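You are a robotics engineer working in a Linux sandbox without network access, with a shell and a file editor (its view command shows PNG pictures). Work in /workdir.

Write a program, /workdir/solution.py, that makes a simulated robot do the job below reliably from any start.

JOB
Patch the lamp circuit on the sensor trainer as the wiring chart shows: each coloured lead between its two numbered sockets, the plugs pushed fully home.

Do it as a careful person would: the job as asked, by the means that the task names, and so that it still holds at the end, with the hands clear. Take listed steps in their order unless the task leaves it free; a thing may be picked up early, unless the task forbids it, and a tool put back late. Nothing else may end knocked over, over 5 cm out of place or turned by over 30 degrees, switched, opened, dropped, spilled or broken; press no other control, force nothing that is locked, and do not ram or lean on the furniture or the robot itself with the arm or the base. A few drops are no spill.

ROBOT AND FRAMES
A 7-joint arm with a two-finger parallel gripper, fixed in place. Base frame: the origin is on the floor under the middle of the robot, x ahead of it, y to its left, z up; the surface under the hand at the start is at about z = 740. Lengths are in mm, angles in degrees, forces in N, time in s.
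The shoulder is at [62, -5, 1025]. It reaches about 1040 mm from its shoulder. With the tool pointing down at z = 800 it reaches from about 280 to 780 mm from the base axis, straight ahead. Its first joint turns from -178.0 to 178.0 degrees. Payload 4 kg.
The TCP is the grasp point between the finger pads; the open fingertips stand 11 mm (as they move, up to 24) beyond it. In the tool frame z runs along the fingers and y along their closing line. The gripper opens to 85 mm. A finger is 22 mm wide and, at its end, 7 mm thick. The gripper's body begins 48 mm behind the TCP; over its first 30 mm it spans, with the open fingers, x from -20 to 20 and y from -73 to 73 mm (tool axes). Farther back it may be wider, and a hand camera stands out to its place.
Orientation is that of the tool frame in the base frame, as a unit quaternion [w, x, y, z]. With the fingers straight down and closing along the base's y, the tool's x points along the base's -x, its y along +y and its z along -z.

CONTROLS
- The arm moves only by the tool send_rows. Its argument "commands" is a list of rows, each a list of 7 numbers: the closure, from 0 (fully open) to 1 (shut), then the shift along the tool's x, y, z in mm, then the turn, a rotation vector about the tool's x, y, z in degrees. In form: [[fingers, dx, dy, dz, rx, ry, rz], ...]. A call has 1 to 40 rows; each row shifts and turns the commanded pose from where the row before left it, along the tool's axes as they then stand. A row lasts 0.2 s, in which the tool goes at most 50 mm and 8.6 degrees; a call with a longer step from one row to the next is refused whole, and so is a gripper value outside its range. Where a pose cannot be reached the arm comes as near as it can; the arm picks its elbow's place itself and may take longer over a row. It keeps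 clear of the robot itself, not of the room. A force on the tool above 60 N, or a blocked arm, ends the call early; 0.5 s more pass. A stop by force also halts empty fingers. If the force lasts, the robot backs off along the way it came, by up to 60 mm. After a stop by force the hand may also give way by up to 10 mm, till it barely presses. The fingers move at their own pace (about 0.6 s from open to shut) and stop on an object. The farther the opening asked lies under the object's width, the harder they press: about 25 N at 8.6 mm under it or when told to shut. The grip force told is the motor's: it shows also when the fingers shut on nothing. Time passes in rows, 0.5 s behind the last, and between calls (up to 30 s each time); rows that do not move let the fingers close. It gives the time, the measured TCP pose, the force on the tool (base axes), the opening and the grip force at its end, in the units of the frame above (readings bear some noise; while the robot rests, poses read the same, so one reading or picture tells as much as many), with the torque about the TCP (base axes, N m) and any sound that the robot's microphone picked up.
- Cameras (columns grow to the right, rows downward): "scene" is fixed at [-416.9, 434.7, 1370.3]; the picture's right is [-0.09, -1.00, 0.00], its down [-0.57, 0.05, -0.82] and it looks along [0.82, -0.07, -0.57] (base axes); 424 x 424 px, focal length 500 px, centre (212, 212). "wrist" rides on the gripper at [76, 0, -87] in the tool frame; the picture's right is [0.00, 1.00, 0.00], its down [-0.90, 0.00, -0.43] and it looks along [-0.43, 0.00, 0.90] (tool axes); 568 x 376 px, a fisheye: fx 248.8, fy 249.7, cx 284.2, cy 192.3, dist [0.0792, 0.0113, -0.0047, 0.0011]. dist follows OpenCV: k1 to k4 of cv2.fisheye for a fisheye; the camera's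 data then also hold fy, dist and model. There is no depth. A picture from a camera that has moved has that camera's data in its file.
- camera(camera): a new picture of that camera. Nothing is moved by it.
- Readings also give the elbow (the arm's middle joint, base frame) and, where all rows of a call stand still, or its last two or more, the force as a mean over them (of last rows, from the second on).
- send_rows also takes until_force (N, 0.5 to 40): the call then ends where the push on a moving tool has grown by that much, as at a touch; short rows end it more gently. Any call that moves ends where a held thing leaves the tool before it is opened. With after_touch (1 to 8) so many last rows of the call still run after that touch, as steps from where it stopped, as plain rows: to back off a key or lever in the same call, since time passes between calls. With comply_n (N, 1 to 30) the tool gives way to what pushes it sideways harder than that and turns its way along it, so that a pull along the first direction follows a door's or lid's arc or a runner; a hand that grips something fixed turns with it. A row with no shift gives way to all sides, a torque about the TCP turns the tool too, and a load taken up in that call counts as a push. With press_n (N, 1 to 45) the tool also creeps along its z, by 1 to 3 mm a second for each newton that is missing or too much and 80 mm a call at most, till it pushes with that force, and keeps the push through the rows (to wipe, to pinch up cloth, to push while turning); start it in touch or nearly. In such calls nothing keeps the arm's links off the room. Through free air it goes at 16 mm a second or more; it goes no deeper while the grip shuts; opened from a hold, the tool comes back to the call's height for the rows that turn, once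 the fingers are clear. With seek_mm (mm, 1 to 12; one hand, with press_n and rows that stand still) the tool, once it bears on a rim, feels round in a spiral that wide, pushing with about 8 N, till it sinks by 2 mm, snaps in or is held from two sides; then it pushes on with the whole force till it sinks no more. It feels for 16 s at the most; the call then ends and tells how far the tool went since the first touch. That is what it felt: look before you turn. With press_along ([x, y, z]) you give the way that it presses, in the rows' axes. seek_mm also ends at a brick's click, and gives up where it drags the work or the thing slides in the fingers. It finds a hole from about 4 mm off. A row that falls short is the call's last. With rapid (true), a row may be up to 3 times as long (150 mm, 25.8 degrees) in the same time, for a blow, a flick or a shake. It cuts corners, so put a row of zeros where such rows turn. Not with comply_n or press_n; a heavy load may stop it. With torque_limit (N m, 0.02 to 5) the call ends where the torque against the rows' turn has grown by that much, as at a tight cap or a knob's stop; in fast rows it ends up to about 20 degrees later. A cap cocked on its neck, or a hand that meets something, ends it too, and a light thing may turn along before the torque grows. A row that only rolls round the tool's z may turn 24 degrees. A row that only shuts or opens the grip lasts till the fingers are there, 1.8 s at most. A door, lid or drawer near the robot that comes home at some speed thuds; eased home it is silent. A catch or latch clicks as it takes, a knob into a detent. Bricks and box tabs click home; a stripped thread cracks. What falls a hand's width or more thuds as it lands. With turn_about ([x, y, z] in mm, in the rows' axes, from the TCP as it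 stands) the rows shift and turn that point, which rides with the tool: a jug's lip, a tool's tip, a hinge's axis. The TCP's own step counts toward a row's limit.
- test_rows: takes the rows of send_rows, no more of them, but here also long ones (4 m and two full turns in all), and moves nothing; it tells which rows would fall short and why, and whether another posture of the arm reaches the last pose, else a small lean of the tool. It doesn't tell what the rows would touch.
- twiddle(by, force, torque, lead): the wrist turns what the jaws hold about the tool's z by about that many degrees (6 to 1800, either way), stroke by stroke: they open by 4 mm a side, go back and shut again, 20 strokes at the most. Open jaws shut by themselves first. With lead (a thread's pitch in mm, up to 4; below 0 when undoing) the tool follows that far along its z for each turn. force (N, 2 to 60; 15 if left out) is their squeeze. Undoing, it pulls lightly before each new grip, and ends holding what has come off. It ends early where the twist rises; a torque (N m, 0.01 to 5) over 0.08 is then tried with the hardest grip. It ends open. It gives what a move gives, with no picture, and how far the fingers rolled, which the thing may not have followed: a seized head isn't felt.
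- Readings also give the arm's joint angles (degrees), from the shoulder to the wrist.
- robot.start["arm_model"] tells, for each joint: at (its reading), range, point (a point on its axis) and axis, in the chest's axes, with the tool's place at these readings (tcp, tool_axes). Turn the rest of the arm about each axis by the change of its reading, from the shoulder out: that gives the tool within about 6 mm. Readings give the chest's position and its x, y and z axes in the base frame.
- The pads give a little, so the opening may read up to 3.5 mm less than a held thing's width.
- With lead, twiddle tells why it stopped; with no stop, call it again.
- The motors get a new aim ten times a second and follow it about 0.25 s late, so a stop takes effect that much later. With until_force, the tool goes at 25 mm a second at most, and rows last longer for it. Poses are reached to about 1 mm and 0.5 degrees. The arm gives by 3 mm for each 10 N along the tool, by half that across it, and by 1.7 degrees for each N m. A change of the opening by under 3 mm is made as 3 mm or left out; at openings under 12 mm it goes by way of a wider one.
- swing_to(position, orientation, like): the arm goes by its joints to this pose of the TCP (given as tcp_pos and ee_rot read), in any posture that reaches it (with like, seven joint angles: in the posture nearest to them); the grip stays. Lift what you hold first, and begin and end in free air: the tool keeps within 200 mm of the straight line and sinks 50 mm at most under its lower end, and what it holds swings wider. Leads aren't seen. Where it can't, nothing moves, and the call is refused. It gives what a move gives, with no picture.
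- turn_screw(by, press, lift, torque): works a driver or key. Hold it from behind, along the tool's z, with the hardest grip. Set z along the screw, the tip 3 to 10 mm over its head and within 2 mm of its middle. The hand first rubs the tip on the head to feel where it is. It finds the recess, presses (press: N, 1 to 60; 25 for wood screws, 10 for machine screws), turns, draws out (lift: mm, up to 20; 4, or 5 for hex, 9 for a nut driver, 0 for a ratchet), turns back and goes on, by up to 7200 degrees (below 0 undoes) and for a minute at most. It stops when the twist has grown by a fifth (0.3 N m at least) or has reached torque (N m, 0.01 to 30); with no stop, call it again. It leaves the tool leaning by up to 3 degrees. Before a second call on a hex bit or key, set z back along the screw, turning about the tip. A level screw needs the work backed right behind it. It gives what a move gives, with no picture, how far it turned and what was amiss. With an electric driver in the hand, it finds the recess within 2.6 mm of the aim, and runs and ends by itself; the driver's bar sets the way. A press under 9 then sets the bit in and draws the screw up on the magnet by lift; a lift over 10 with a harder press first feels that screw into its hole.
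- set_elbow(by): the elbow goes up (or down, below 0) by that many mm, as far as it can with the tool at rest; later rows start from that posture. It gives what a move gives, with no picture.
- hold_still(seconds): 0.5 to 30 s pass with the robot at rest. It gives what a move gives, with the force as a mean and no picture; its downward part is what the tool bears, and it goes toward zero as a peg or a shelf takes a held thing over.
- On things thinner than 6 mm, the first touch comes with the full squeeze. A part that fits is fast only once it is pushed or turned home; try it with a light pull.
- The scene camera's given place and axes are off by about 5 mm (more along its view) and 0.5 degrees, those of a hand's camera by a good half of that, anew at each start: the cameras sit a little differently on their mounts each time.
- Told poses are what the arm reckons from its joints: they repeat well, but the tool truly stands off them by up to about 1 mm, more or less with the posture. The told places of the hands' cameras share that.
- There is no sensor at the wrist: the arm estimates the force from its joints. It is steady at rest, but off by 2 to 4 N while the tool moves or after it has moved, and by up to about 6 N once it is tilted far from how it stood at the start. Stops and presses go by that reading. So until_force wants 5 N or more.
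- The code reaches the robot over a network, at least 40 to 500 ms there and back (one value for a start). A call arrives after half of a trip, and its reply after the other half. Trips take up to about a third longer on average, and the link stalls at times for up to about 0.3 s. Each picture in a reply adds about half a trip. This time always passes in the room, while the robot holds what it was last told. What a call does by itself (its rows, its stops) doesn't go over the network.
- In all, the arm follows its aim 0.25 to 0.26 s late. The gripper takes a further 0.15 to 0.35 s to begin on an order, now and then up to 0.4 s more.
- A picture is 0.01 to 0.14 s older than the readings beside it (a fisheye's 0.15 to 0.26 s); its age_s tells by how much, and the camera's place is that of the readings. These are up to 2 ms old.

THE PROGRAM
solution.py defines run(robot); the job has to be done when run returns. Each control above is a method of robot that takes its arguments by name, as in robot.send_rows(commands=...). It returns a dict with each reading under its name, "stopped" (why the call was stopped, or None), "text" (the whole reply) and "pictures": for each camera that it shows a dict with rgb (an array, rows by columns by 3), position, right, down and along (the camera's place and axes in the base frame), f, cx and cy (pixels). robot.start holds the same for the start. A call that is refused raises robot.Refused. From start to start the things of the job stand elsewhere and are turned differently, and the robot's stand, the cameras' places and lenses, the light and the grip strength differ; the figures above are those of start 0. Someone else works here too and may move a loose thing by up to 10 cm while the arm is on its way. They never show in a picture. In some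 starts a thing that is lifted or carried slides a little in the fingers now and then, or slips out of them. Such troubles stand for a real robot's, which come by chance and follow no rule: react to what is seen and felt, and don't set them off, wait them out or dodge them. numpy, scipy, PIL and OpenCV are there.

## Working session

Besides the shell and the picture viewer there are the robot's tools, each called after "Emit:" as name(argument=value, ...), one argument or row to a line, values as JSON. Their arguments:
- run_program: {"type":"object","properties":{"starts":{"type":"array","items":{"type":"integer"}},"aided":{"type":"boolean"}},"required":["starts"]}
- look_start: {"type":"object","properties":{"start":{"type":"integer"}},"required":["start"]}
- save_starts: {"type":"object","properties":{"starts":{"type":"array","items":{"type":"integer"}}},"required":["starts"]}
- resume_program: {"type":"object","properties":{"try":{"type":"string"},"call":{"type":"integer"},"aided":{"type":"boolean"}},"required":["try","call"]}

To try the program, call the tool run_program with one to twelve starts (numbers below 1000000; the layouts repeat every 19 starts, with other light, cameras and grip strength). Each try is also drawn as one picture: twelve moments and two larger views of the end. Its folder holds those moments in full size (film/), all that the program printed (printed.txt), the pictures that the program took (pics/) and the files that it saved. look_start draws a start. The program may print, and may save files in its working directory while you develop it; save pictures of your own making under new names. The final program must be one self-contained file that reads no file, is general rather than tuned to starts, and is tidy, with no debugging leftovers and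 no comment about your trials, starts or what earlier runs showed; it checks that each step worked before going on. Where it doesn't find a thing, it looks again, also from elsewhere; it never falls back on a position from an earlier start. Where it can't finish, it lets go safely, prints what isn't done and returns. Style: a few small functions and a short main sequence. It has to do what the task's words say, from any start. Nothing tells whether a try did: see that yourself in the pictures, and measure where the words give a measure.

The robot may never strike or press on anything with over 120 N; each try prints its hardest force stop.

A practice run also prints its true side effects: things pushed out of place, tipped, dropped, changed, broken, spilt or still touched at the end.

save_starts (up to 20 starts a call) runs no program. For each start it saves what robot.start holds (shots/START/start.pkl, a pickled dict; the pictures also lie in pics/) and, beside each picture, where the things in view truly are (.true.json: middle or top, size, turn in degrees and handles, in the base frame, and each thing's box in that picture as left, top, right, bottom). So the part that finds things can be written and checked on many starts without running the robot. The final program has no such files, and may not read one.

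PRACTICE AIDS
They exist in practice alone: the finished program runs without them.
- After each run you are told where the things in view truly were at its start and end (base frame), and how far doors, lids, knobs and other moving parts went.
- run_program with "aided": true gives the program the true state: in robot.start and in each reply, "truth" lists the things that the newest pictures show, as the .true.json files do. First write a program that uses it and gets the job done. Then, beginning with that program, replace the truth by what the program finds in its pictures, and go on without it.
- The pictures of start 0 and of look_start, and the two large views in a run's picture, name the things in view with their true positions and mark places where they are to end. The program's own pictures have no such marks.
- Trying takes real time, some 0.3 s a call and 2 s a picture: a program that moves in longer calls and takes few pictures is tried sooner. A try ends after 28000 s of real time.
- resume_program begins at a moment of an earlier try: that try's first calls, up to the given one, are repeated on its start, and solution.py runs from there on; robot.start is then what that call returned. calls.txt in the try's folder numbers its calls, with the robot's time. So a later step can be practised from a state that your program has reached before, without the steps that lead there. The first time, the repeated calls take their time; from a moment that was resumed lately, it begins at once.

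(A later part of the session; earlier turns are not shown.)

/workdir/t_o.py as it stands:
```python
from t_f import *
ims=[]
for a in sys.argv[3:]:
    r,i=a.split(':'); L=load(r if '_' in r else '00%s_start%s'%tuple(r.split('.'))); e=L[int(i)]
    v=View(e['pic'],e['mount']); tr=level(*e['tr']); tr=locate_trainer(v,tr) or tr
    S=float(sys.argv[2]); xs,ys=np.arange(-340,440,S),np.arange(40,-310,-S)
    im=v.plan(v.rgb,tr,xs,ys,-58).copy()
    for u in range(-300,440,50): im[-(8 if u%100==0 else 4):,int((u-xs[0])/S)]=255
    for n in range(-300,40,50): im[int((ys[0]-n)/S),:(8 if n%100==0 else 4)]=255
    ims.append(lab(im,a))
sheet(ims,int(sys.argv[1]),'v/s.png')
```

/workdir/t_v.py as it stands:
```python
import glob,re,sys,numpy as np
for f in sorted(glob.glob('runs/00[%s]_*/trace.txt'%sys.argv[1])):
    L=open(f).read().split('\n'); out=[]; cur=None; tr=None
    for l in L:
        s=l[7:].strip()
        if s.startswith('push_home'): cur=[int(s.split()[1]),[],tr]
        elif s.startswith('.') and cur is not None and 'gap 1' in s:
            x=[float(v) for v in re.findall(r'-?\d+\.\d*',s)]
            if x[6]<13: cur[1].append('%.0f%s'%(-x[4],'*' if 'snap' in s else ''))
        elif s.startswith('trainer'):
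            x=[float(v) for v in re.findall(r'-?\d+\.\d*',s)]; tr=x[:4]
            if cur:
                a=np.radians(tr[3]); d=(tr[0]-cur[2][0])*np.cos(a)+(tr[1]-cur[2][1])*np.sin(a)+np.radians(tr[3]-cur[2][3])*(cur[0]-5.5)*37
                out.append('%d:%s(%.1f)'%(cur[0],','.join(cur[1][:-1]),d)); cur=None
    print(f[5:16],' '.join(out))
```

View /workdir/v/s.png

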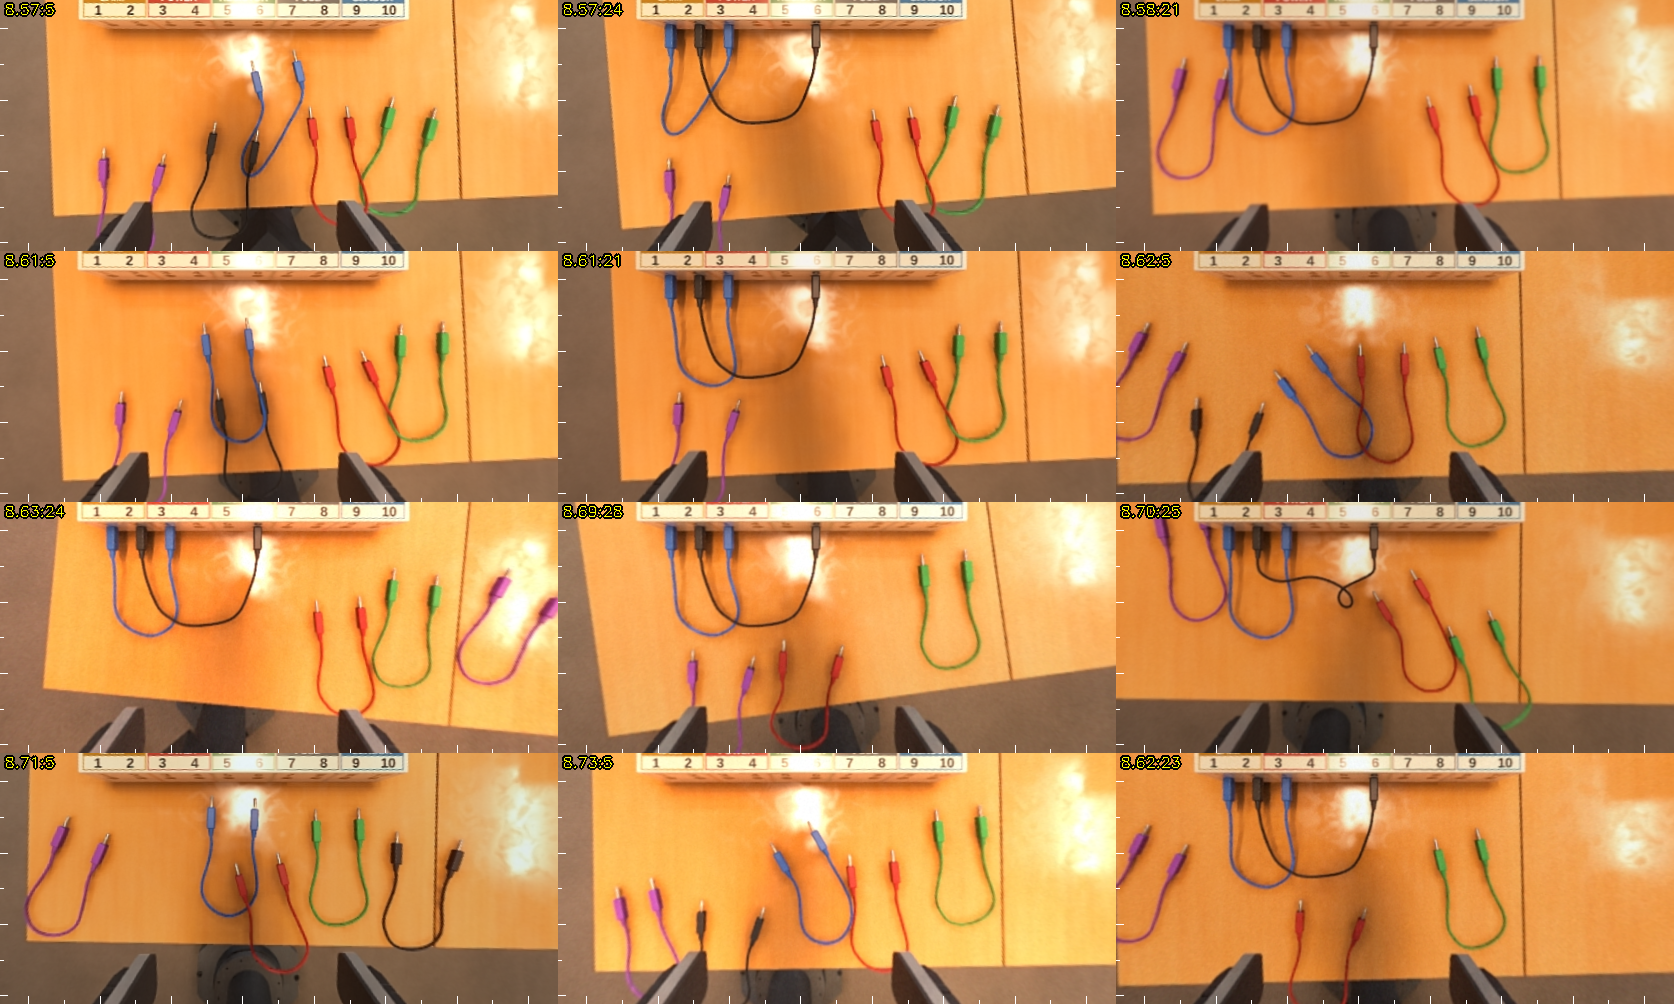

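View /workdir/v/sc.png

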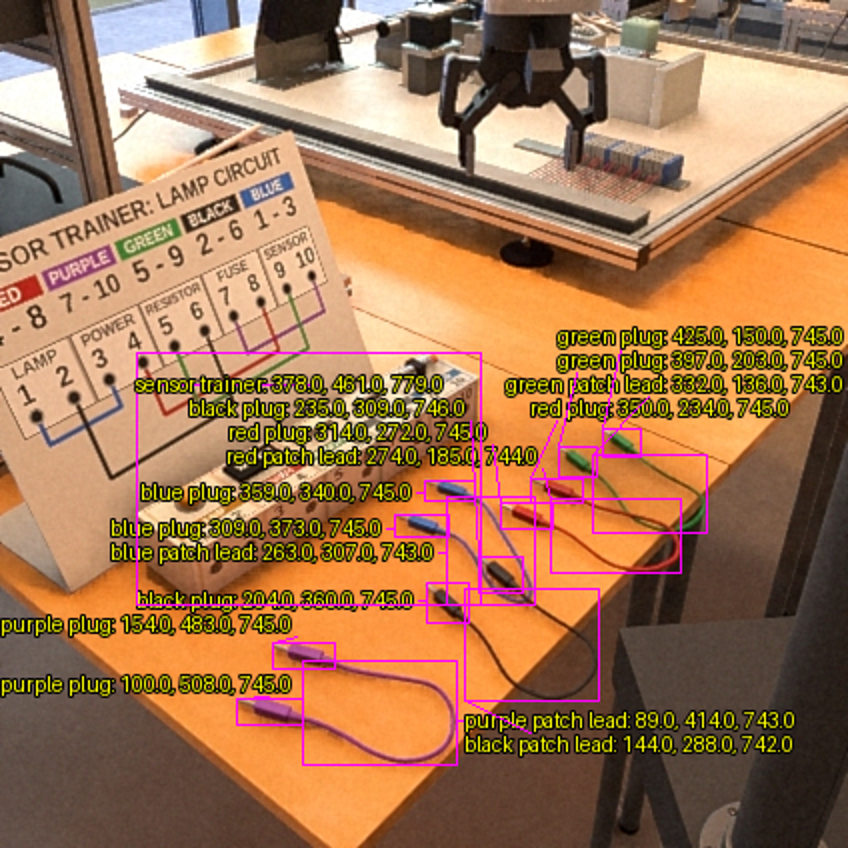

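Emit:
run_program(
  starts=[76,78,79,80,83,85,86,87,88,90,91,94],
)

```text
start 76: the program ran to its end; ended at 617 s after 259 calls; force stops 0; side effects: none; picture: runs/009_start76/film.png
truly, at the start (base frame, mm): red patch lead middle [274.0, 185.0, 744.0]; red plug middle [314.0, 272.0, 745.0], turned -40.0 degrees; red plug middle [350.0, 234.0, 745.0], turned -39.0 degrees; purple patch lead middle [89.0, 414.0, 743.0]; purple plug middle [100.0, 508.0, 745.0], turned -24.0 degrees; purple plug middle [154.0, 483.0, 745.0], turned -25.0 degrees; green patch lead middle [332.0, 136.0, 743.0]; green plug middle [397.0, 203.0, 745.0], turned -62.0 degrees; green plug middle [425.0, 150.0, 745.0], turned -62.0 degrees; black patch lead middle [144.0, 288.0, 742.0]; black plug middle [204.0, 360.0, 745.0], turned -58.0 degrees; black plug middle [235.0, 309.0, 746.0], turned -58.0 degrees; blue patch lead middle [263.0, 307.0, 743.0]; blue plug middle [309.0, 373.0, 745.0], turned -34.0 degrees; blue plug middle [359.0, 340.0, 745.0], turned -34.0 degrees
truly, at the end (base frame, mm): red patch lead middle [291.0, 358.0, 758.0]; red plug middle [303.0, 467.0, 772.0], turned -47.0 degrees; red plug middle [403.0, 358.0, 772.0], turned -48.0 degrees; purple patch lead middle [351.0, 286.0, 760.0]; purple plug middle [377.0, 385.0, 772.0], turned -47.0 degrees; purple plug middle [453.0, 304.0, 772.0], turned -47.0 degrees; green patch lead middle [316.0, 330.0, 760.0]; green plug middle [328.0, 440.0, 772.0], turned -47.0 degrees; green plug middle [428.0, 331.0, 772.0], turned -48.0 degrees; black patch lead middle [246.0, 444.0, 767.0]; black plug middle [252.0, 522.0, 772.0], turned 35.0 degrees; black plug middle [352.0, 413.0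, 772.0], turned 132.0 degrees; blue patch lead middle [178.0, 480.0, 754.0]; blue plug middle [227.0, 549.0, 772.0], turned -47.0 degrees; blue plug middle [277.0, 494.0, 772.0], turned -47.0 degrees; sensor trainer middle [378.0, 462.0, 779.0], turned -47.0 degrees
END t=617 plugged=10 unsnapped=[] tries={'purple': 3, 'blue': 2, 'black': 2, 6: 1, 'red': 2, 'green': 2}

start 78: the program ran to its end; ended at 578 s after 272 calls; force stops 0; side effects: none; picture: runs/009_start78/film.png
truly, at the start (base frame, mm): red patch lead middle [508.0, 160.0, 743.0]; red plug middle [524.0, 253.0, 745.0], turned -29.0 degrees; red plug middle [577.0, 224.0, 745.0], turned -29.0 degrees; purple patch lead middle [349.0, 532.0, 743.0]; purple plug middle [424.0, 589.0, 745.0], turned -71.0 degrees; purple plug middle [444.0, 532.0, 745.0], turned -71.0 degrees; green patch lead middle [556.0, 50.0, 743.0]; green plug middle [562.0, 144.0, 745.0], turned -23.0 degrees; green plug middle [618.0, 121.0, 745.0], turned -23.0 degrees; black patch lead middle [343.0, 315.0, 743.0]; black plug middle [337.0, 409.0, 745.0], turned -15.0 degrees; black plug middle [395.0, 394.0, 745.0], turned -15.0 degrees; blue patch lead middle [426.0, 240.0, 743.0]; blue plug middle [463.0, 327.0, 745.0], turned -41.0 degrees; blue plug middle [508.0, 287.0, 745.0], turned -41.0 degrees
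truly, at the end (base frame, mm): red patch lead middle [514.0, 268.0, 759.0]; red plug middle [530.0, 377.0, 772.0], turned -49.0 degrees; red plug middle [626.0, 264.0, 772.0], turned -50.0 degrees; purple patch lead middle [572.0, 194.0, 761.0]; purple plug middle [602.0, 292.0, 772.0], turned -50.0 degrees; purple plug middle [674.0, 208.0, 772.0], turned -50.0 degrees; green patch lead middle [539.0, 238.0, 760.0]; green plug middle [554.0, 349.0, 772.0], turned -49.0 degrees; green plug middle [650.0, 236.0, 772.0], turned -50.0 degrees; black patch lead middle [467.0, 324.0, 759.0]; black plug middle [482.0, 433.0, 772.0], turned -49.0 degrees; black plug middle [578.0, 321.0, 772.0], turned -50.0 degrees; blue patch lead middle [416.0, 377.0, 757.0]; blue plug middle [458.0, 462.0, 772.0], turned -50.0 degrees; blue plug middle [506.0, 405.0, 772.0], turned -50.0 degrees; sensor trainer middle [606.0, 368.0, 779.0], turned -50.0 degrees
END t=578 plugged=10 unsnapped=[] tries={'black': 3, 'blue': 2, 'red': 2, 'green': 2, 'purple': 2, 7: 1}

start 79: the program ran to its end; ended at 757 s after 369 calls; force stops 0; side effects: none; picture: runs/009_start79/film.png
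truly, at the start (base frame, mm): red patch lead middle [359.0, 339.0, 743.0]; red plug middle [430.0, 391.0, 745.0], turned -75.0 degrees; red plug middle [456.0, 345.0, 745.0], turned -73.0 degrees; purple patch lead middle [182.0, 572.0, 743.0]; purple plug middle [241.0, 645.0, 745.0], turned -57.0 degrees; purple plug middle [274.0, 595.0, 745.0], turned -57.0 degrees; green patch lead middle [469.0, 231.0, 743.0]; green plug middle [521.0, 310.0, 745.0], turned -52.0 degrees; green plug middle [558.0, 263.0, 745.0], turned -52.0 degrees; black patch lead middle [277.0, 485.0, 743.0]; black plug middle [312.0, 572.0, 745.0], turned -40.0 degrees; black plug middle [358.0, 533.0, 745.0], turned -40.0 degrees; blue patch lead middle [339.0, 426.0, 743.0]; blue plug middle [389.0, 507.0, 745.0], turned -50.0 degrees; blue plug middle [426.0, 461.0, 745.0], turned -50.0 degrees
truly, at the end (base frame, mm): red patch lead middle [419.0, 455.0, 758.0]; red plug middle [431.0, 564.0, 772.0], turned -47.0 degrees; red plug middle [531.0, 455.0, 772.0], turned -48.0 degrees; purple patch lead middle [479.0, 383.0, 760.0]; purple plug middle [506.0, 482.0, 772.0], turned -48.0 degrees; purple plug middle [581.0, 400.0, 772.0], turned -48.0 degrees; green patch lead middle [444.0, 427.0, 760.0]; green plug middle [456.0, 537.0, 772.0], turned -47.0 degrees; green plug middle [556.0, 428.0, 772.0], turned -48.0 degrees; black patch lead middle [370.0, 509.0, 756.0]; black plug middle [381.0, 619.0, 772.0], turned -47.0 degrees; black plug middle [481.0, 510.0, 772.0], turned -48.0 degrees; blue patch lead middle [317.0, 559.0, 757.0]; blue plug middle [356.0, 646.0, 772.0], turned -48.0 degrees; blue plug middle [406.0, 592.0, 772.0], turned -48.0 degrees; sensor trainer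 middle [507.0, 558.0, 779.0], turned -48.0 degrees
END t=756 plugged=10 unsnapped=[] tries={'black': 6, 'blue': 2, 6: 1, 'green': 3, 'red': 2, 'purple': 2}

start 80: the program ran to its end; ended at 589 s after 256 calls; force stops 0; side effects: none; picture: runs/009_start80/film.png
truly, at the start (base frame, mm): red patch lead middle [385.0, 253.0, 743.0]; red plug middle [408.0, 348.0, 745.0], turned -34.0 degrees; red plug middle [452.0, 312.0, 746.0], turned -25.0 degrees; purple patch lead middle [189.0, 526.0, 743.0]; purple plug middle [203.0, 619.0, 745.0], turned -27.0 degrees; purple plug middle [256.0, 592.0, 745.0], turned -27.0 degrees; green patch lead middle [460.0, 225.0, 744.0]; green plug middle [507.0, 303.0, 745.0], turned -50.0 degrees; green plug middle [549.0, 262.0, 745.0], turned -48.0 degrees; black patch lead middle [240.0, 340.0, 742.0]; black plug middle [272.0, 429.0, 745.0], turned -38.0 degrees; black plug middle [320.0, 391.0, 745.0], turned -38.0 degrees; blue patch lead middle [292.0, 416.0, 749.0]; blue plug middle [326.0, 504.0, 745.0], turned -40.0 degrees; blue plug middle [372.0, 465.0, 745.0], turned -40.0 degrees
truly, at the end (base frame, mm): red patch lead middle [368.0, 448.0, 760.0]; red plug middle [380.0, 558.0, 772.0], turned -47.0 degrees; red plug middle [480.0, 449.0, 772.0], turned -48.0 degrees; purple patch lead middle [427.0, 376.0, 762.0]; purple plug middle [455.0, 476.0, 772.0], turned -48.0 degrees; purple plug middle [530.0, 394.0, 772.0], turned -48.0 degrees; green patch lead middle [393.0, 420.0, 763.0]; green plug middle [505.0, 421.0, 772.0], turned 132.0 degrees; green plug middle [405.0, 531.0, 772.0], turned 133.0 degrees; black patch lead middle [318.0, 502.0, 761.0]; black plug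 middle [331.0, 613.0, 772.0], turned -47.0 degrees; black plug middle [430.0, 503.0, 772.0], turned -48.0 degrees; blue patch lead middle [268.0, 551.0, 758.0]; blue plug middle [306.0, 640.0, 772.0], turned -48.0 degrees; blue plug middle [355.0, 585.0, 772.0], turned -48.0 degrees; sensor trainer middle [456.0, 552.0, 779.0], turned -48.0 degrees
END t=589 plugged=10 unsnapped=[] tries={'purple': 3, 'blue': 2, 'black': 2, 'red': 2, 'green': 2}

start 83: the program ran to its end; ended at 590 s after 249 calls; force stops 0; side effects: none; picture: runs/009_start83/film.png
truly, at the start (base frame, mm): red patch lead middle [454.0, 136.0, 743.0]; red plug middle [476.0, 228.0, 745.0], turned -32.0 degrees; red plug middle [527.0, 196.0, 745.0], turned -32.0 degrees; purple patch lead middle [215.0, 386.0, 743.0]; purple plug middle [269.0, 463.0, 745.0], turned -53.0 degrees; purple plug middle [305.0, 416.0, 745.0], turned -53.0 degrees; green patch lead middle [468.0, 50.0, 744.0]; green plug middle [527.0, 123.0, 746.0], turned -55.0 degrees; green plug middle [556.0, 78.0, 745.0], turned -54.0 degrees; black patch lead middle [298.0, 300.0, 743.0]; black plug middle [350.0, 378.0, 745.0], turned -52.0 degrees; black plug middle [387.0, 331.0, 745.0], turned -52.0 degrees; blue patch lead middle [379.0, 235.0, 743.0]; blue plug middle [422.0, 319.0, 745.0], turned -45.0 degrees; blue plug middle [464.0, 276.0, 745.0], turned -45.0 degrees; sensor trainer middle [528.0, 360.0, 779.0], turned -41.0 degrees
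truly, at the end (base frame, mm): red patch lead middle [454.0, 246.0, 759.0]; red plug middle [453.0, 356.0, 772.0], turned -40.0 degrees; red plug middle [565.0, 261.0, 772.0], turned -41.0 degrees; purple patch lead middle [522.0, 183.0, 760.0]; purple plug middle [537.0, 285.0, 772.0], turned -40.0 degrees; purple plug middle [622.0, 213.0, 772.0], turned -41.0 degrees; green patch lead middle [483.0, 222.0, 760.0]; green plug middle [481.0, 333.0, 772.0], turned -40.0 degrees; green plug middle [594.0, 237.0, 772.0], turned -41.0 degrees; black patch lead middle [399.0, 294.0, 759.0]; black plug middle [397.0, 405.0, 772.0], turned -40.0 degrees; black plug middle [509.0, 309.0, 772.0], turned -41.0 degrees; blue patch lead middle [340.0, 338.0, 757.0]; blue plug middle [368.0, 429.0, 772.0], turned -40.0 degrees; blue plug middle [425.0, 381.0, 772.0], turned -40.0 degrees; sensor trainer middle [529.0, 360.0, 779.0], turned -40.0 degrees
END t=590 plugged=10 unsnapped=[] tries={'black': 3, 'blue': 2, 'red': 2, 'green': 2, 'purple': 2}

start 85: the program ran to its end; ended at 581 s after 254 calls; force stops 0; side effects: none; picture: runs/009_start85/film.png
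truly, at the start (base frame, mm): red patch lead middle [308.0, 189.0, 743.0]; red plug middle [333.0, 280.0, 745.0], turned -34.0 degrees; red plug middle [383.0, 246.0, 745.0], turned -34.0 degrees; purple patch lead middle [97.0, 455.0, 743.0]; purple plug middle [141.0, 539.0, 745.0], turned -46.0 degrees; purple plug middle [182.0, 496.0, 745.0], turned -46.0 degrees; green patch lead middle [424.0, 136.0, 743.0]; green plug middle [431.0, 230.0, 745.0], turned -23.0 degrees; green plug middle [487.0, 206.0, 745.0], turned -23.0 degrees; black patch lead middle [125.0, 350.0, 743.0]; black plug middle [174.0, 431.0, 745.0], turned -49.0 degrees; black plug middle [213.0, 386.0, 745.0], turned -50.0 degrees; blue patch lead middle [247.0, 283.0, 743.0]; blue plug middle [284.0, 370.0, 745.0], turned -41.0 degrees; blue plug middle [329.0, 330.0, 745.0], turned -41.0 degrees; sensor trainer middle [439.0, 416.0, 779.0], turned -45.0 degrees
truly, at the end (base frame, mm): red patch lead middle [355.0, 308.0, 759.0]; red plug middle [363.0, 419.0, 772.0], turned -45.0 degrees; red plug middle [467.0, 314.0, 772.0], turned -45.0 degrees; purple patch lead middle [418.0, 239.0, 761.0]; purple plug middle [441.0, 340.0, 772.0], turned -45.0 degrees; purple plug middle [519.0, 261.0, 772.0], turned -45.0 degrees; green patch lead middle [382.0, 281.0, 760.0]; green plug middle [389.0, 392.0, 772.0], turned -45.0 degrees; green plug middle [493.0, 287.0, 772.0], turned -45.0 degrees; black patch lead middle [304.0, 360.0, 759.0]; black plug middle [311.0, 471.0, 772.0], turned -45.0 degrees; black plug middle [415.0, 366.0, 772.0], turned -45.0 degrees; blue patch lead middle [249.0, 409.0, 757.0]; blue plug middle [285.0, 497.0, 772.0], turned -45.0 degrees; blue plug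 middle [337.0, 445.0, 772.0], turned -45.0 degrees; sensor trainer middle [439.0, 416.0, 779.0], turned -45.0 degrees
END t=580 plugged=10 unsnapped=[] tries={'black': 3, 'blue': 2, 'red': 2, 'green': 2, 'purple': 2}

start 86: the program ran to its end; ended at 682 s after 308 calls; force stops 0; side effects: none; picture: runs/009_start86/film.png
truly, at the start (base frame, mm): red patch lead middle [545.0, 223.0, 743.0]; red plug middle [557.0, 308.0, 745.0], turned -16.0 degrees; red plug middle [615.0, 292.0, 745.0], turned -16.0 degrees; purple patch lead middle [304.0, 449.0, 743.0]; purple plug middle [343.0, 535.0, 745.0], turned -43.0 degrees; purple plug middle [387.0, 495.0, 745.0], turned -43.0 degrees; green patch lead middle [539.0, 139.0, 743.0]; green plug middle [608.0, 203.0, 745.0], turned -66.0 degrees; green plug middle [633.0, 148.0, 745.0], turned -66.0 degrees; black patch lead middle [350.0, 349.0, 743.0]; black plug middle [378.0, 439.0, 745.0], turned -35.0 degrees; black plug middle [427.0, 404.0, 745.0], turned -35.0 degrees; blue patch lead middle [432.0, 287.0, 743.0]; blue plug middle [468.0, 374.0, 745.0], turned -41.0 degrees; blue plug middle [514.0, 334.0, 745.0], turned -41.0 degrees
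truly, at the end (base frame, mm): red patch lead middle [534.0, 323.0, 757.0]; red plug middle [550.0, 426.0, 772.0], turned -47.0 degrees; red plug middle [650.0, 317.0, 772.0], turned -48.0 degrees; purple patch lead middle [598.0, 245.0, 761.0]; purple plug middle [625.0, 344.0, 772.0], turned -47.0 degrees; purple plug middle [700.0, 262.0, 772.0], turned -48.0 degrees; green patch lead middle [563.0, 288.0, 760.0]; green plug middle [575.0, 398.0, 772.0], turned -47.0 degrees; green plug middle [675.0, 290.0, 772.0], turned -47.0 degrees; black patch lead middle [486.0, 378.0, 758.0]; black plug middle [500.0, 480.0, 772.0], turned -47.0 degrees; black plug middle [600.0, 371.0, 772.0], turned -34.0 degrees; blue patch lead middle [435.0, 421.0, 757.0]; blue plug middle [474.0, 507.0, 772.0], turned -47.0 degrees; blue plug middle [525.0, 453.0, 772.0], turned -47.0 degrees; sensor trainer middle [626.0, 420.0, 779.0], turned -47.0 degrees
Starting this step again: a move was stopped: stopped in row 1: the force on the tool changed by as much as was asked; the commanded pose now lies on the row's line, as far along as the tool got
END t=682 plugged=10 unsnapped=[] tries={'black': 4, 'blue': 2, 'red': 2, 'green': 5, 'purple': 2}

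start 87: the program ran to its end; ended at 645 s after 268 calls; force stops 0; side effects: none; picture: runs/009_start87/film.png
truly, at the start (base frame, mm): red patch lead middle [349.0, 269.0, 743.0]; red plug middle [393.0, 353.0, 745.0], turned -46.0 degrees; red plug middle [435.0, 309.0, 745.0], turned -46.0 degrees; purple patch lead middle [119.0, 501.0, 743.0]; purple plug middle [169.0, 582.0, 745.0], turned -50.0 degrees; purple plug middle [207.0, 536.0, 745.0], turned -50.0 degrees; green patch lead middle [436.0, 158.0, 743.0]; green plug middle [441.0, 252.0, 745.0], turned -22.0 degrees; green plug middle [496.0, 230.0, 745.0], turned -22.0 degrees; black patch lead middle [207.0, 416.0, 743.0]; black plug middle [237.0, 505.0, 745.0], turned -37.0 degrees; black plug middle [285.0, 469.0, 745.0], turned -37.0 degrees; blue patch lead middle [277.0, 350.0, 743.0]; blue plug middle [310.0, 438.0, 745.0], turned -39.0 degrees; blue plug middle [357.0, 400.0, 745.0], turned -39.0 degrees
truly, at the end (base frame, mm): red patch lead middle [338.0, 393.0, 758.0]; red plug middle [334.0, 503.0, 772.0], turned -38.0 degrees; red plug middle [449.0, 411.0, 772.0], turned -39.0 degrees; purple patch lead middle [408.0, 332.0, 760.0]; purple plug middle [420.0, 434.0, 772.0], turned -39.0 degrees; purple plug middle [507.0, 364.0, 772.0], turned -39.0 degrees; green patch lead middle [368.0, 369.0, 759.0]; green plug middle [362.0, 480.0, 772.0], turned -39.0 degrees; green plug middle [478.0, 388.0, 772.0], turned -39.0 degrees; black patch lead middle [281.0, 439.0, 759.0]; black plug middle [276.0, 550.0, 772.0], turned -38.0 degrees; black plug middle [391.0, 457.0, 772.0], turned -39.0 degrees; blue patch lead middle [221.0, 481.0, 757.0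]; blue plug middle [247.0, 573.0, 772.0], turned -39.0 degrees; blue plug middle [305.0, 527.0, 772.0], turned -39.0 degrees; sensor trainer middle [409.0, 509.0, 779.0], turned -39.0 degrees
Starting this step again: a place is out of reach
END t=645 plugged=10 unsnapped=[] tries={'black': 3, 'purple': 3, 'blue': 2, 'red': 2, 'green': 2}

start 88: the program ran to its end; ended at 644 s after 273 calls; force stops 0; side effects: none; picture: runs/009_start88/film.png
truly, at the start (base frame, mm): red patch lead middle [382.0, 324.0, 744.0]; red plug middle [437.0, 394.0, 746.0], turned -60.0 degrees; red plug middle [476.0, 352.0, 745.0], turned -55.0 degrees; purple patch lead middle [138.0, 497.0, 742.0]; purple plug middle [180.0, 581.0, 745.0], turned -45.0 degrees; purple plug middle [223.0, 539.0, 746.0], turned -45.0 degrees; green patch lead middle [486.0, 260.0, 743.0]; green plug middle [531.0, 343.0, 745.0], turned -48.0 degrees; green plug middle [572.0, 298.0, 745.0], turned -48.0 degrees; black patch lead middle [241.0, 520.0, 743.0]; black plug middle [289.0, 601.0, 745.0], turned -49.0 degrees; black plug middle [328.0, 556.0, 745.0], turned -49.0 degrees; blue patch lead middle [334.0, 385.0, 745.0]; blue plug middle [376.0, 473.0, 745.0], turned -44.0 degrees; blue plug middle [414.0, 427.0, 745.0], turned -41.0 degrees; sensor trainer middle [507.0, 537.0, 779.0], turned -52.0 degrees
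truly, at the end (base frame, mm): red patch lead middle [411.0, 441.0, 760.0]; red plug middle [432.0, 549.0, 772.0], turned -52.0 degrees; red plug middle [523.0, 432.0, 772.0], turned -53.0 degrees; purple patch lead middle [465.0, 364.0, 761.0]; purple plug middle [500.0, 461.0, 772.0], turned -52.0 degrees; purple plug middle [568.0, 374.0, 772.0], turned -53.0 degrees; green patch lead middle [434.0, 411.0, 760.0]; green plug middle [455.0, 520.0, 772.0], turned -52.0 degrees; green plug middle [545.0, 403.0, 772.0], turned -53.0 degrees; black patch lead middle [366.0, 499.0, 759.0]; black plug middle [387.0, 608.0, 772.0], turned -52.0 degrees; black plug middle [478.0, 491.0, 772.0], turned -53.0 degrees; blue patch lead middle [318.0, 554.0, 756.0]; blue plug middle [365.0, 637.0, 772.0], turned -52.0 degrees; blue plug middle [410.0, 579.0, 772.0], turned -52.0 degrees; sensor trainer middle [508.0, 537.0, 779.0], turned -52.0 degrees
END t=644 plugged=10 unsnapped=[] tries={'black': 3, 'purple': 3, 'blue': 2, 'red': 2, 'green': 2}

start 90: the program ran to its end; ended at 812 s after 327 calls; force stops 0; side effects: none; picture: runs/009_start90/film.png
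truly, at the start (base frame, mm): red patch lead middle [373.0, 350.0, 742.0]; red plug middle [390.0, 443.0, 746.0], turned -29.0 degrees; red plug middle [442.0, 414.0, 745.0], turned -29.0 degrees; purple patch lead middle [186.0, 603.0, 743.0]; purple plug middle [257.0, 665.0, 745.0], turned -67.0 degrees; purple plug middle [281.0, 610.0, 745.0], turned -67.0 degrees; green patch lead middle [480.0, 338.0, 743.0]; green plug middle [518.0, 424.0, 745.0], turned -42.0 degrees; green plug middle [562.0, 384.0, 745.0], turned -42.0 degrees; black patch lead middle [303.0, 478.0, 744.0]; black plug middle [322.0, 572.0, 745.0], turned -27.0 degrees; black plug middle [366.0, 543.0, 745.0], turned -25.0 degrees; blue patch lead middle [382.0, 456.0, 743.0]; blue plug middle [426.0, 539.0, 745.0], turned -46.0 degrees; blue plug middle [467.0, 496.0, 745.0], turned -46.0 degrees; sensor trainer middle [518.0, 571.0, 779.0], turned -44.0 degrees
truly, at the end (base frame, mm): red patch lead middle [438.0, 463.0, 759.0]; red plug middle [444.0, 575.0, 772.0], turned -44.0 degrees; red plug middle [549.0, 471.0, 772.0], turned -45.0 degrees; purple patch lead middle [500.0, 396.0, 761.0]; purple plug middle [523.0, 497.0, 772.0], turned -45.0 degrees; purple plug middle [601.0, 418.0, 772.0], turned -45.0 degrees; green patch lead middle [464.0, 437.0, 760.0]; green plug middle [470.0, 549.0, 772.0], turned -44.0 degrees; green plug middle [575.0, 445.0, 772.0], turned -45.0 degrees; black patch lead middle [385.0, 516.0, 759.0]; black plug middle [391.0, 626.0, 772.0], turned -44.0 degrees; black plug middle [496.0, 523.0, 772.0], turned -45.0 degrees; blue patch lead middle [330.0, 564.0, 756.0]; blue plug middle [364.0, 652.0, 772.0], turned -45.0 degrees; blue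 plug middle [417.0, 601.0, 772.0], turned -45.0 degrees; sensor trainer middle [520.0, 573.0, 779.0], turned -45.0 degrees
END t=812 plugged=10 unsnapped=[] tries={'black': 3, 'blue': 2, 'red': 4, 'green': 4, 'purple': 2}

start 91: the program ran to its end; ended at 626 s after 269 calls; force stops 0; side effects: none; picture: runs/009_start91/film.png
truly, at the start (base frame, mm): red patch lead middle [389.0, 297.0, 743.0]; red plug middle [415.0, 388.0, 745.0], turned -34.0 degrees; red plug middle [464.0, 354.0, 745.0], turned -34.0 degrees; purple patch lead middle [130.0, 486.0, 743.0]; purple plug middle [154.0, 577.0, 745.0], turned -33.0 degrees; purple plug middle [204.0, 545.0, 745.0], turned -33.0 degrees; green patch lead middle [470.0, 250.0, 743.0]; green plug middle [530.0, 323.0, 745.0], turned -58.0 degrees; green plug middle [562.0, 272.0, 745.0], turned -58.0 degrees; black patch lead middle [219.0, 433.0, 743.0]; black plug middle [255.0, 520.0, 745.0], turned -41.0 degrees; black plug middle [301.0, 481.0, 745.0], turned -41.0 degrees; blue patch lead middle [286.0, 379.0, 743.0]; blue plug middle [338.0, 458.0, 745.0], turned -51.0 degrees; blue plug middle [375.0, 411.0, 745.0], turned -51.0 degrees; sensor trainer middle [430.0, 535.0, 779.0], turned -50.0 degrees
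truly, at the end (base frame, mm): red patch lead middle [339.0, 434.0, 760.0]; red plug middle [355.0, 543.0, 772.0], turned -49.0 degrees; red plug middle [451.0, 431.0, 772.0], turned -50.0 degrees; purple patch lead middle [396.0, 360.0, 761.0]; purple plug middle [427.0, 459.0, 772.0], turned -50.0 degrees; purple plug middle [499.0, 374.0, 772.0], turned -50.0 degrees; green patch lead middle [363.0, 405.0, 760.0]; green plug middle [379.0, 515.0, 772.0], turned -49.0 degrees; green plug middle [475.0, 402.0, 772.0], turned -50.0 degrees; black patch lead middle [291.0, 490.0, 760.0]; black plug middle [307.0, 600.0, 772.0], turned -49.0 degrees; black plug middle [403.0, 487.0, 772.0], turned -50.0 degrees; blue patch lead middle [240.0, 543.0, 758.0]; blue plug middle [283.0, 628.0, 772.0], turned -50.0 degrees; blue plug middle [331.0, 572.0, 772.0], turned -50.0 degrees; sensor trainer middle [431.0, 535.0, 779.0], turned -50.0 degrees
END t=625 plugged=10 unsnapped=[] tries={'black': 3, 'purple': 3, 'blue': 2, 'red': 2, 'green': 2}

start 94: the program ran to its end; ended at 609 s after 269 calls; force stops 0; side effects: none; picture: runs/009_start94/film.png
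truly, at the start (base frame, mm): red patch lead middle [372.0, 270.0, 743.0]; red plug middle [408.0, 357.0, 745.0], turned -41.0 degrees; red plug middle [453.0, 318.0, 745.0], turned -41.0 degrees; purple patch lead middle [198.0, 652.0, 742.0]; purple plug middle [280.0, 698.0, 745.0], turned -79.0 degrees; purple plug middle [292.0, 639.0, 745.0], turned -79.0 degrees; green patch lead middle [499.0, 239.0, 743.0]; green plug middle [531.0, 327.0, 745.0], turned -38.0 degrees; green plug middle [578.0, 290.0, 745.0], turned -38.0 degrees; black patch lead middle [201.0, 463.0, 743.0]; black plug middle [251.0, 543.0, 745.0], turned -51.0 degrees; black plug middle [289.0, 496.0, 745.0], turned -51.0 degrees; blue patch lead middle [324.0, 411.0, 743.0]; blue plug middle [356.0, 500.0, 745.0], turned -38.0 degrees; blue plug middle [403.0, 463.0, 745.0], turned -38.0 degrees
truly, at the end (base frame, mm): red patch lead middle [418.0, 386.0, 759.0]; red plug middle [429.0, 497.0, 772.0], turned -47.0 degrees; red plug middle [530.0, 389.0, 772.0], turned -47.0 degrees; purple patch lead middle [478.0, 316.0, 761.0]; purple plug middle [505.0, 415.0, 772.0], turned -47.0 degrees; purple plug middle [580.0, 334.0, 772.0], turned -47.0 degrees; green patch lead middle [443.0, 359.0, 760.0]; green plug middle [454.0, 470.0, 772.0], turned -47.0 degrees; green plug middle [555.0, 361.0, 772.0], turned -47.0 degrees; black patch lead middle [368.0, 440.0, 759.0]; black plug middle [378.0, 551.0, 772.0], turned -47.0 degrees; black plug middle [479.0, 443.0, 772.0], turned -47.0 degrees; blue patch lead middle [314.0, 491.0, 757.0]; blue plug middle [353.0, 578.0, 772.0], turned -47.0 degrees; blue plug middle [403.0, 524.0, 772.0], turned -47.0 degrees; sensor trainer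 middle [505.0, 492.0, 779.0], turned -47.0 degrees
Starting this step again: a place is out of reach
END t=609 plugged=10 unsnapped=[] tries={'black': 3, 'blue': 2, 'red': 2, 'green': 2, 'purple': 4}
```

```bash
cd /workdir; cat > tr2.sh <<'E'
#!/bin/sh
# only the steps that are out of the ordinary
for r in "$@"; do echo == $r; python3 tr.py $r | grep -E "!!|MISS|spot|draw|push_again|stop|thud|,-1\] park|IN\$|L \{" | cut -c1-250; done
E
chmod +x tr2.sh; ./tr2.sh $(cd runs; ls -d 009_*); python3 t_v.py 9
```

```text
== 009_start76
247: #17 [black(-12,-189,-135° 0.70)] ch[(-12,-189,-135° ,1] #18 site[4,F(-15.9,-183.7,-130°),[]] took[[3.6,0.0,19.2],True] up6 #19 #20 hand[3.0,0.4,19.2] IN
293: #21 L {6} push_again snap
== 009_start78
428: #40 #41 #42 [purple(-232,20,-22° 0.90),purple(-288,43,-17° 0.81)] ch[(-288,43,-17° ,1] land[181.5,-114.0] #43 site[4,F(-288.6,37.9,-22°),[]] took[[3.1,0.0,20.2],True] lay_far_end up7 #44 #45 hand[1.9,-0.7,20.2] IN
522: #46 L {7} push_again snap
== 009_start79
226: #19 [black(122,-138,-96° 0.79)] ch[(122,-138,-96° ,1] #20 site[0,F(121.7,-137.1,-96°),[-24,-22,-20,-18,-16]] took[[-0.8,0.0,17.1],False] spot[48.0,-74.0]
258: #21 [black(25,-48,-36° 0.85)] ch[(25,-48,-36° ,-1] #22 site[4,F(22.0,-52.5,-36°),[]] took[[4.1,0.0,19.9],True] up6 #23 #24 hand[3.1,-0.8,19.9] MISS spot[48.0,-74.0]
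312: #25 [black(38,-54,-32° 0.84)] ch[(38,-54,-32° ,-1] #26 site[4,F(35.7,-58.1,-32°),[]] took[[3.5,0.0,19.9],True] up6 #27 #28 hand[1.8,-0.5,19.9] MISS spot[48.0,-74.0]
374: #29 [black(42,-54,-32° 0.84)] ch[(42,-54,-32° ,-1] #30 site[4,F(39.4,-58.0,-32°),[]] took[[4.1,0.0,19.6],True] up6 #31 #32 hand[2.8,-0.8,19.6] IN
409: #33 L {6} push_again snap
428: #34 #35 [green(88,-106,6° 0.89),green(104,-104,20° 0.88)] ch[(88,-106,6° ,1] park[168.0,-192.0] #36 site[90,F(81.7,-195.1,-8°),.] draw_cable stop
== 009_start80
== 009_start83
== 009_start85
== 009_start86
232: #19 [black(118,-158,-103° 0.75)] ch[(118,-158,-103° ,1] #20 site[0,F(117.3,-157.1,-102°),[-24,-22,-20,-18,-16]] took[[-0.3,0.0,17.7],False] spot[-24.0,-194.0]
404: #33 #34 [green(91,-129,-12° 0.90),green(106,-127,4° 0.89)] ch[(91,-129,-12° ,1] #35 site[38,F(83.1,-167.2,-16°),.] draw_cable stop !!draw_cable a move was stopped: stopped in row 1: the force on the t let_go
427: #36 #37 [green(93,-131,-16° 0.94),green(110,-127,8° 0.92)] ch[(93,-131,-16° ,1] #38 site[16,F(88.4,-147.1,-16°),.] took[[16.7,0.0,18.6],False] spot[90.0,-152.0]
460: #39 [green(91,-137,-2° 0.75),green(112,-128,10° 0.71)] ch[(91,-137,-2° ,1] #40 site[14,F(89.9,-150.0,-2°),[]] stop took[[13.8,0.0,23.0],False] spot[90.0,-152.0] stop
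487: #41 [green(91,-140,-2° 0.75),green(113,-131,14° 0.73)] ch[(91,-140,-2° ,1] #42 site[8,F(89.9,-146.2,0°),[]] stop took[[7.6,0.0,23.3],True] up5 #43 #44 hand[6.6,0.1,23.3] IN snap
== 009_start87
98: #5 [purple(-177,-68,-6° 0.75),purple(-235,-56,-4° 0.75)] ch[(-235,-56,-4° ,1] park[-136.0,-192.0] #6 site[4,F(-234.7,-61.2,-11°),[]] took[[3.6,0.0,19.7],True] lay_far_end !!lay_far_end a place is out of reach let_go
== 009_start88
== 009_start90
427: #27 #28 [red(386,-182,-30° 0.98),red(324,-172,-1° 0.91)] ch[(324,-172,-1° ,1] #29 site[4,F(324.5,-175.3,-0°),[]] took[[4.5,0.0,19.3],True] up4 #30 #31 hand[-0.8,-0.7,19.3] spot[42.0,-128.0]
582: #40 #41 [green(136,-175,12° 0.93),green(146,-159,29° 0.85)] ch[(136,-175,12° ,1] #42 site[16,F(139.4,-191.9,10°),.] took[[16.5,0.0,19.0],False] spot[114.0,-146.0]
== 009_start91
== 009_start94
420: #39 [purple(-255,-19,-32° 0.73),purple(-306,13,-32° 0.71)] ch[(-306,13,-32° ,1] land[181.5,-114.0] #40 site[4,F(-307.9,11.6,-32°),[]] !!take a place is out of reach let_go
432: #41 [purple(-255,-19,-34° 0.72),purple(-305,13,-34° 0.70)] ch[(-255,-19,-34° ,-1] park[-40.0,-200.0] #42 site[4,F(-256.7,-20.4,-32°),[]] took[[3.7,0.0,19.1],True] lay_far_end
009_start76 1:10*(0.0) 3:11*(0.5) 2:15*(-0.1) 6:24,29(-0.0) 6:14,15*(0.1) 4:10*(0.0) 8:14*(-0.2) 5:13*(0.2) 9:12*(0.1) 7:12*(0.0) 10:12*(0.1)
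009_start78 1:11*(-0.2) 3:19,16*(0.7) 2:13*(-0.2) 6:11*(0.3) 4:12*(-0.2) 8:12*(0.2) 5:20,17*(-0.2) 9:11*(0.2) 7:23,28(0.5) 7:15,13*(-0.3) 10:12*(0.0)
009_start79 1:12*(-0.1) 3:12*(0.6) 2:10*(-0.3) 6:30(-0.4) 6:16,13*(0.1) 4:13*(0.3) 8:14*(-0.0) 5:11*(0.0) 9:15*(0.1) 7:13*(-0.6) 10:18*(0.2)
009_start80 1:12*(0.2) 3:12*(-0.1) 2:12*(-0.2) 6:12*(0.4) 4:12*(-0.3) 8:12*(0.1) 5:14*(-0.1) 9:12*(0.8) 7:14*(0.0) 10:13*(0.3)
009_start83 1:12*(-0.2) 3:14*(0.1) 2:12*(0.1) 6:11*(-0.1) 4:20,19*(0.1) 8:12*(0.3) 5:13*(-0.2) 9:10*(0.1) 7:13*(0.1) 10:12*(0.4)
009_start85 1:13*(0.4) 3:12*(-0.4) 2:12*(-0.3) 6:13*(0.1) 4:12*(0.2) 8:11*(-0.7) 5:12*(0.6) 9:13*(0.0) 7:13*(-0.3) 10:13*(0.2)
009_start86 1:12*(-0.1) 3:15*(-0.2) 2:15*(0.3) 6:14*(0.2) 4:15*(-0.0) 8:12*(-0.1) 5:14*(0.2) 9:14*(0.3) 7:14*(-0.3) 10:14*(0.2)
009_start87 1:10*(0.0) 3:12*(-0.1) 2:14*(0.4) 6:10*(-0.2) 4:12*(-0.0) 8:12*(0.4) 5:12*(-0.3) 9:11*(0.1) 7:19,25,23*(0.4) 10:12*(-0.2)
009_start88 1:13*(0.3) 3:11*(-0.4) 2:14*(0.4) 6:14*(-0.0) 4:12*(-0.2) 8:12*(-0.1) 5:12*(0.3) 9:14*(-0.3) 7:22,21*(0.6) 10:14*(-0.3)
009_start90 1:18,13*(2.9) 3:13*(0.4) 2:15*(0.0) 6:13*(-0.0) 4:13*(-0.1) 8:14*(0.1) 5:13*(-0.1) 9:14*(0.0) 7:14*(0.2) 10:11*(-0.2)
009_start91 1:12*(-0.1) 3:10*(0.2) 2:12*(-0.1) 6:12*(-0.3) 4:11*(0.2) 8:12*(-0.1) 5:13*(0.4) 9:11*(-0.1) 7:12*(-0.2) 10:13*(-0.0)
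009_start94 1:12*(0.3) 3:12*(-0.1) 2:12*(0.2) 6:14*(-0.2) 4:13*(-0.1) 8:13*(0.0) 5:12*(0.1) 9:12*(-0.1) 7:15*(-0.0) 10:12*(0.8)
```

```bash
cd /workdir && python3 tr.py 009_start87 120 165 v; python3 tr.py 009_start94 420 433 v;  python3 tr.py 009_start78 505 540 v; python3 tr.py 009_start79 150 230; python3 tr.py 009_start86 150 235;  python3 t_o.py 3 1.4 9.79:15 9.79:19 9.79:21 9.86:15 9.86:19 9.86:33 9.76:13 9.76:17 9.90:27 9.90:32 9.90:40 9.87:7
```

```text
120 take  -> [[3.6,0.0,19.7],True]
120 lay_far_end [-94.0,-192.0] 1
133 . [-234.1  -99.8  313. ] F [-0.8  1.6 -1.9] gap 10.9
134 . [-230.8 -101.5  313.1] F [-3.4  0.2 -1.5] gap 10.9
134 !! lay_far_end a place is out of reach
134 let_go
135 put_down [-234.7,-61.2]
157 survey
160 pic 7
160 trainer [385.  476.9 803.5] 51.15 plugged [] loose set()
160 in_the_way blue -> None
160 find_plugs blue -> [blue(27,-80,0° 0.84),blue(-33,-80,-0° 0.81)]
160 choose_plug [blue(27,-80,0° 0.84),blue(-33,-80,-0° 0.81)] -> [blue(-33,-80,-0° 0.81),1]
160 landing_spot blue(-33,-80,-0° 0.81) blue(27,-80,0° 0.84) -> None
160 plug_in blue(-33,-80,-0° 0.81) 1 None
160 take blue(-33,-80,-0° 0.81)
164 pic 8
164 grip_site blue(-33,-81,0° 0.99) -> [4,F(-33.0,-84.9,0°),[]]

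422 pic 39
422 trainer [475.1 464.3 803.1] 43.11 plugged [1,2,3,4,5,6,8,9] loose set()
422 in_the_way purple -> None
422 find_plugs purple -> [purple(-255,-19,-32° 0.73),purple(-306,13,-32° 0.71)]
422 choose_plug [purple(-255,-19,-32° 0.73),purple(-306,13,-32° 0.71)] -> [purple(-306,13,-32° 0.71),1]
422 landing_spot purple(-306,13,-32° 0.71) purple(-255,-19,-32° 0.73) -> [181.5,-114.0]
422 plug_in purple(-306,13,-32° 0.71) 7 [181.5,-114.0]
422 take purple(-306,13,-32° 0.71)
427 pic 40
427 grip_site purple(-306,15,-32° 1.00) -> [4,F(-307.9,11.6,-32°),[]]
430 !! take a place is out of reach
430 let_go
432 survey

508 pic 45
508 plug_in_hand F(55.0,-54.4,-90°) purple 20.21 -> [1.9,-0.7,20.2]
508 line_up  -> [1.9,-0.7,20.2]
508 feel_into 7 [1.9,-0.7,20.2]
509 . [ 56.6 -35.4  -9.1] F [ 0.1 -1.9 -1.1] gap 10.8
510 . [ 55.9 -35.8 -10.3] F [ 0.9 -0.4 -1.1] gap 10.8
512 . [ 56.  -31.  -11.2] F [ 0.8 -1.6 -4. ] gap 10.8
513 . [ 56.2 -28.6 -11.2] F [ 0.4 -6.8 -1.9] gap 10.8
514 . [ 56.1 -25.4 -11. ] F [ 0.4 -7.4 -2.2] gap 10.8
514 feel_into  -> True
514 push_home 7 [1.9,-0.7,20.2]
516 . [ 56.1 -23.4 -10.2] F [ -1.1 -23.4   5. ] gap 10.8
517 . [ 56.1 -22.1 -10.1] F [ -1.1 -27.5   6.1] gap 10.8
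519 . [ 56.1 -22.8 -10.7] F [ 1.1 -0.8 -2.3] gap 10.8
520 . [ 56.1 -23.2 -10.4] F [ 1.  -1.3 -1.2] gap 18.0
522 . [ 56.7 -23.1  58.2] F [ 0.4 -0.3 -1.4] gap 18.0
522 survey
524 pic 46
524 trainer [576.4 343.4 803. ] 40.38 plugged [1,2,3,4,5,6,7,8,9] loose {7}
524 push_again 7
533 push_home 7 [4.0,0.0,19.5]
535 . [ 55.7 -21.6 -10.4] F [ -0.8 -15.    4.8] gap 11.2
536 . [ 56.  -18.  -10.4] F [ -0.4 -13.4   3.7] gap 10.8  heard: snap
537 . [ 56.  -18.2 -10.6] F [ 0.3 -1.4 -0.2] gap 10.8
539 . [ 56.1 -18.2 -10.6] F [ 0.1 -1.4 -0.2] gap 18.0
540 . [ 55.7 -17.9  58.2] F [ 1.  -0.6 -0.8] gap 18.0
540 survey

 took[[4.4,0.0,19.8],True] up3 #12 #13 hand[3.9,-0.6,19.8] IN snap
171: #14 #15 [black(381,-110,-20° 0.93),black(299,-98,-1° 0.87)] ch[(299,-98,-1° ,1] #16 site[4,F(299.9,-104.0,-3°),[]] took[[4.3,0.0,19.8],True] up2 #17 #18 hand[3.9,-0.6,19.8] IN snap
226: #19 [black(122,-138,-96° 0.79)] ch[(122,-138,-96° ,1]
 took[[4.8,0.0,19.7],True] up3 #12 #13 hand[3.8,-0.3,19.7] IN snap
177: #14 #15 [black(331,-110,-18° 0.95),black(253,-99,-2° 0.82)] ch[(253,-99,-2° ,1] #16 site[4,F(253.6,-103.3,-2°),[]] took[[4.0,0.0,19.9],True] up2 #17 #18 hand[2.7,-0.3,19.9] IN snap
232: #19 [black(118,-158,-103° 0.75)] ch[(118,-158,-103° ,1]
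```

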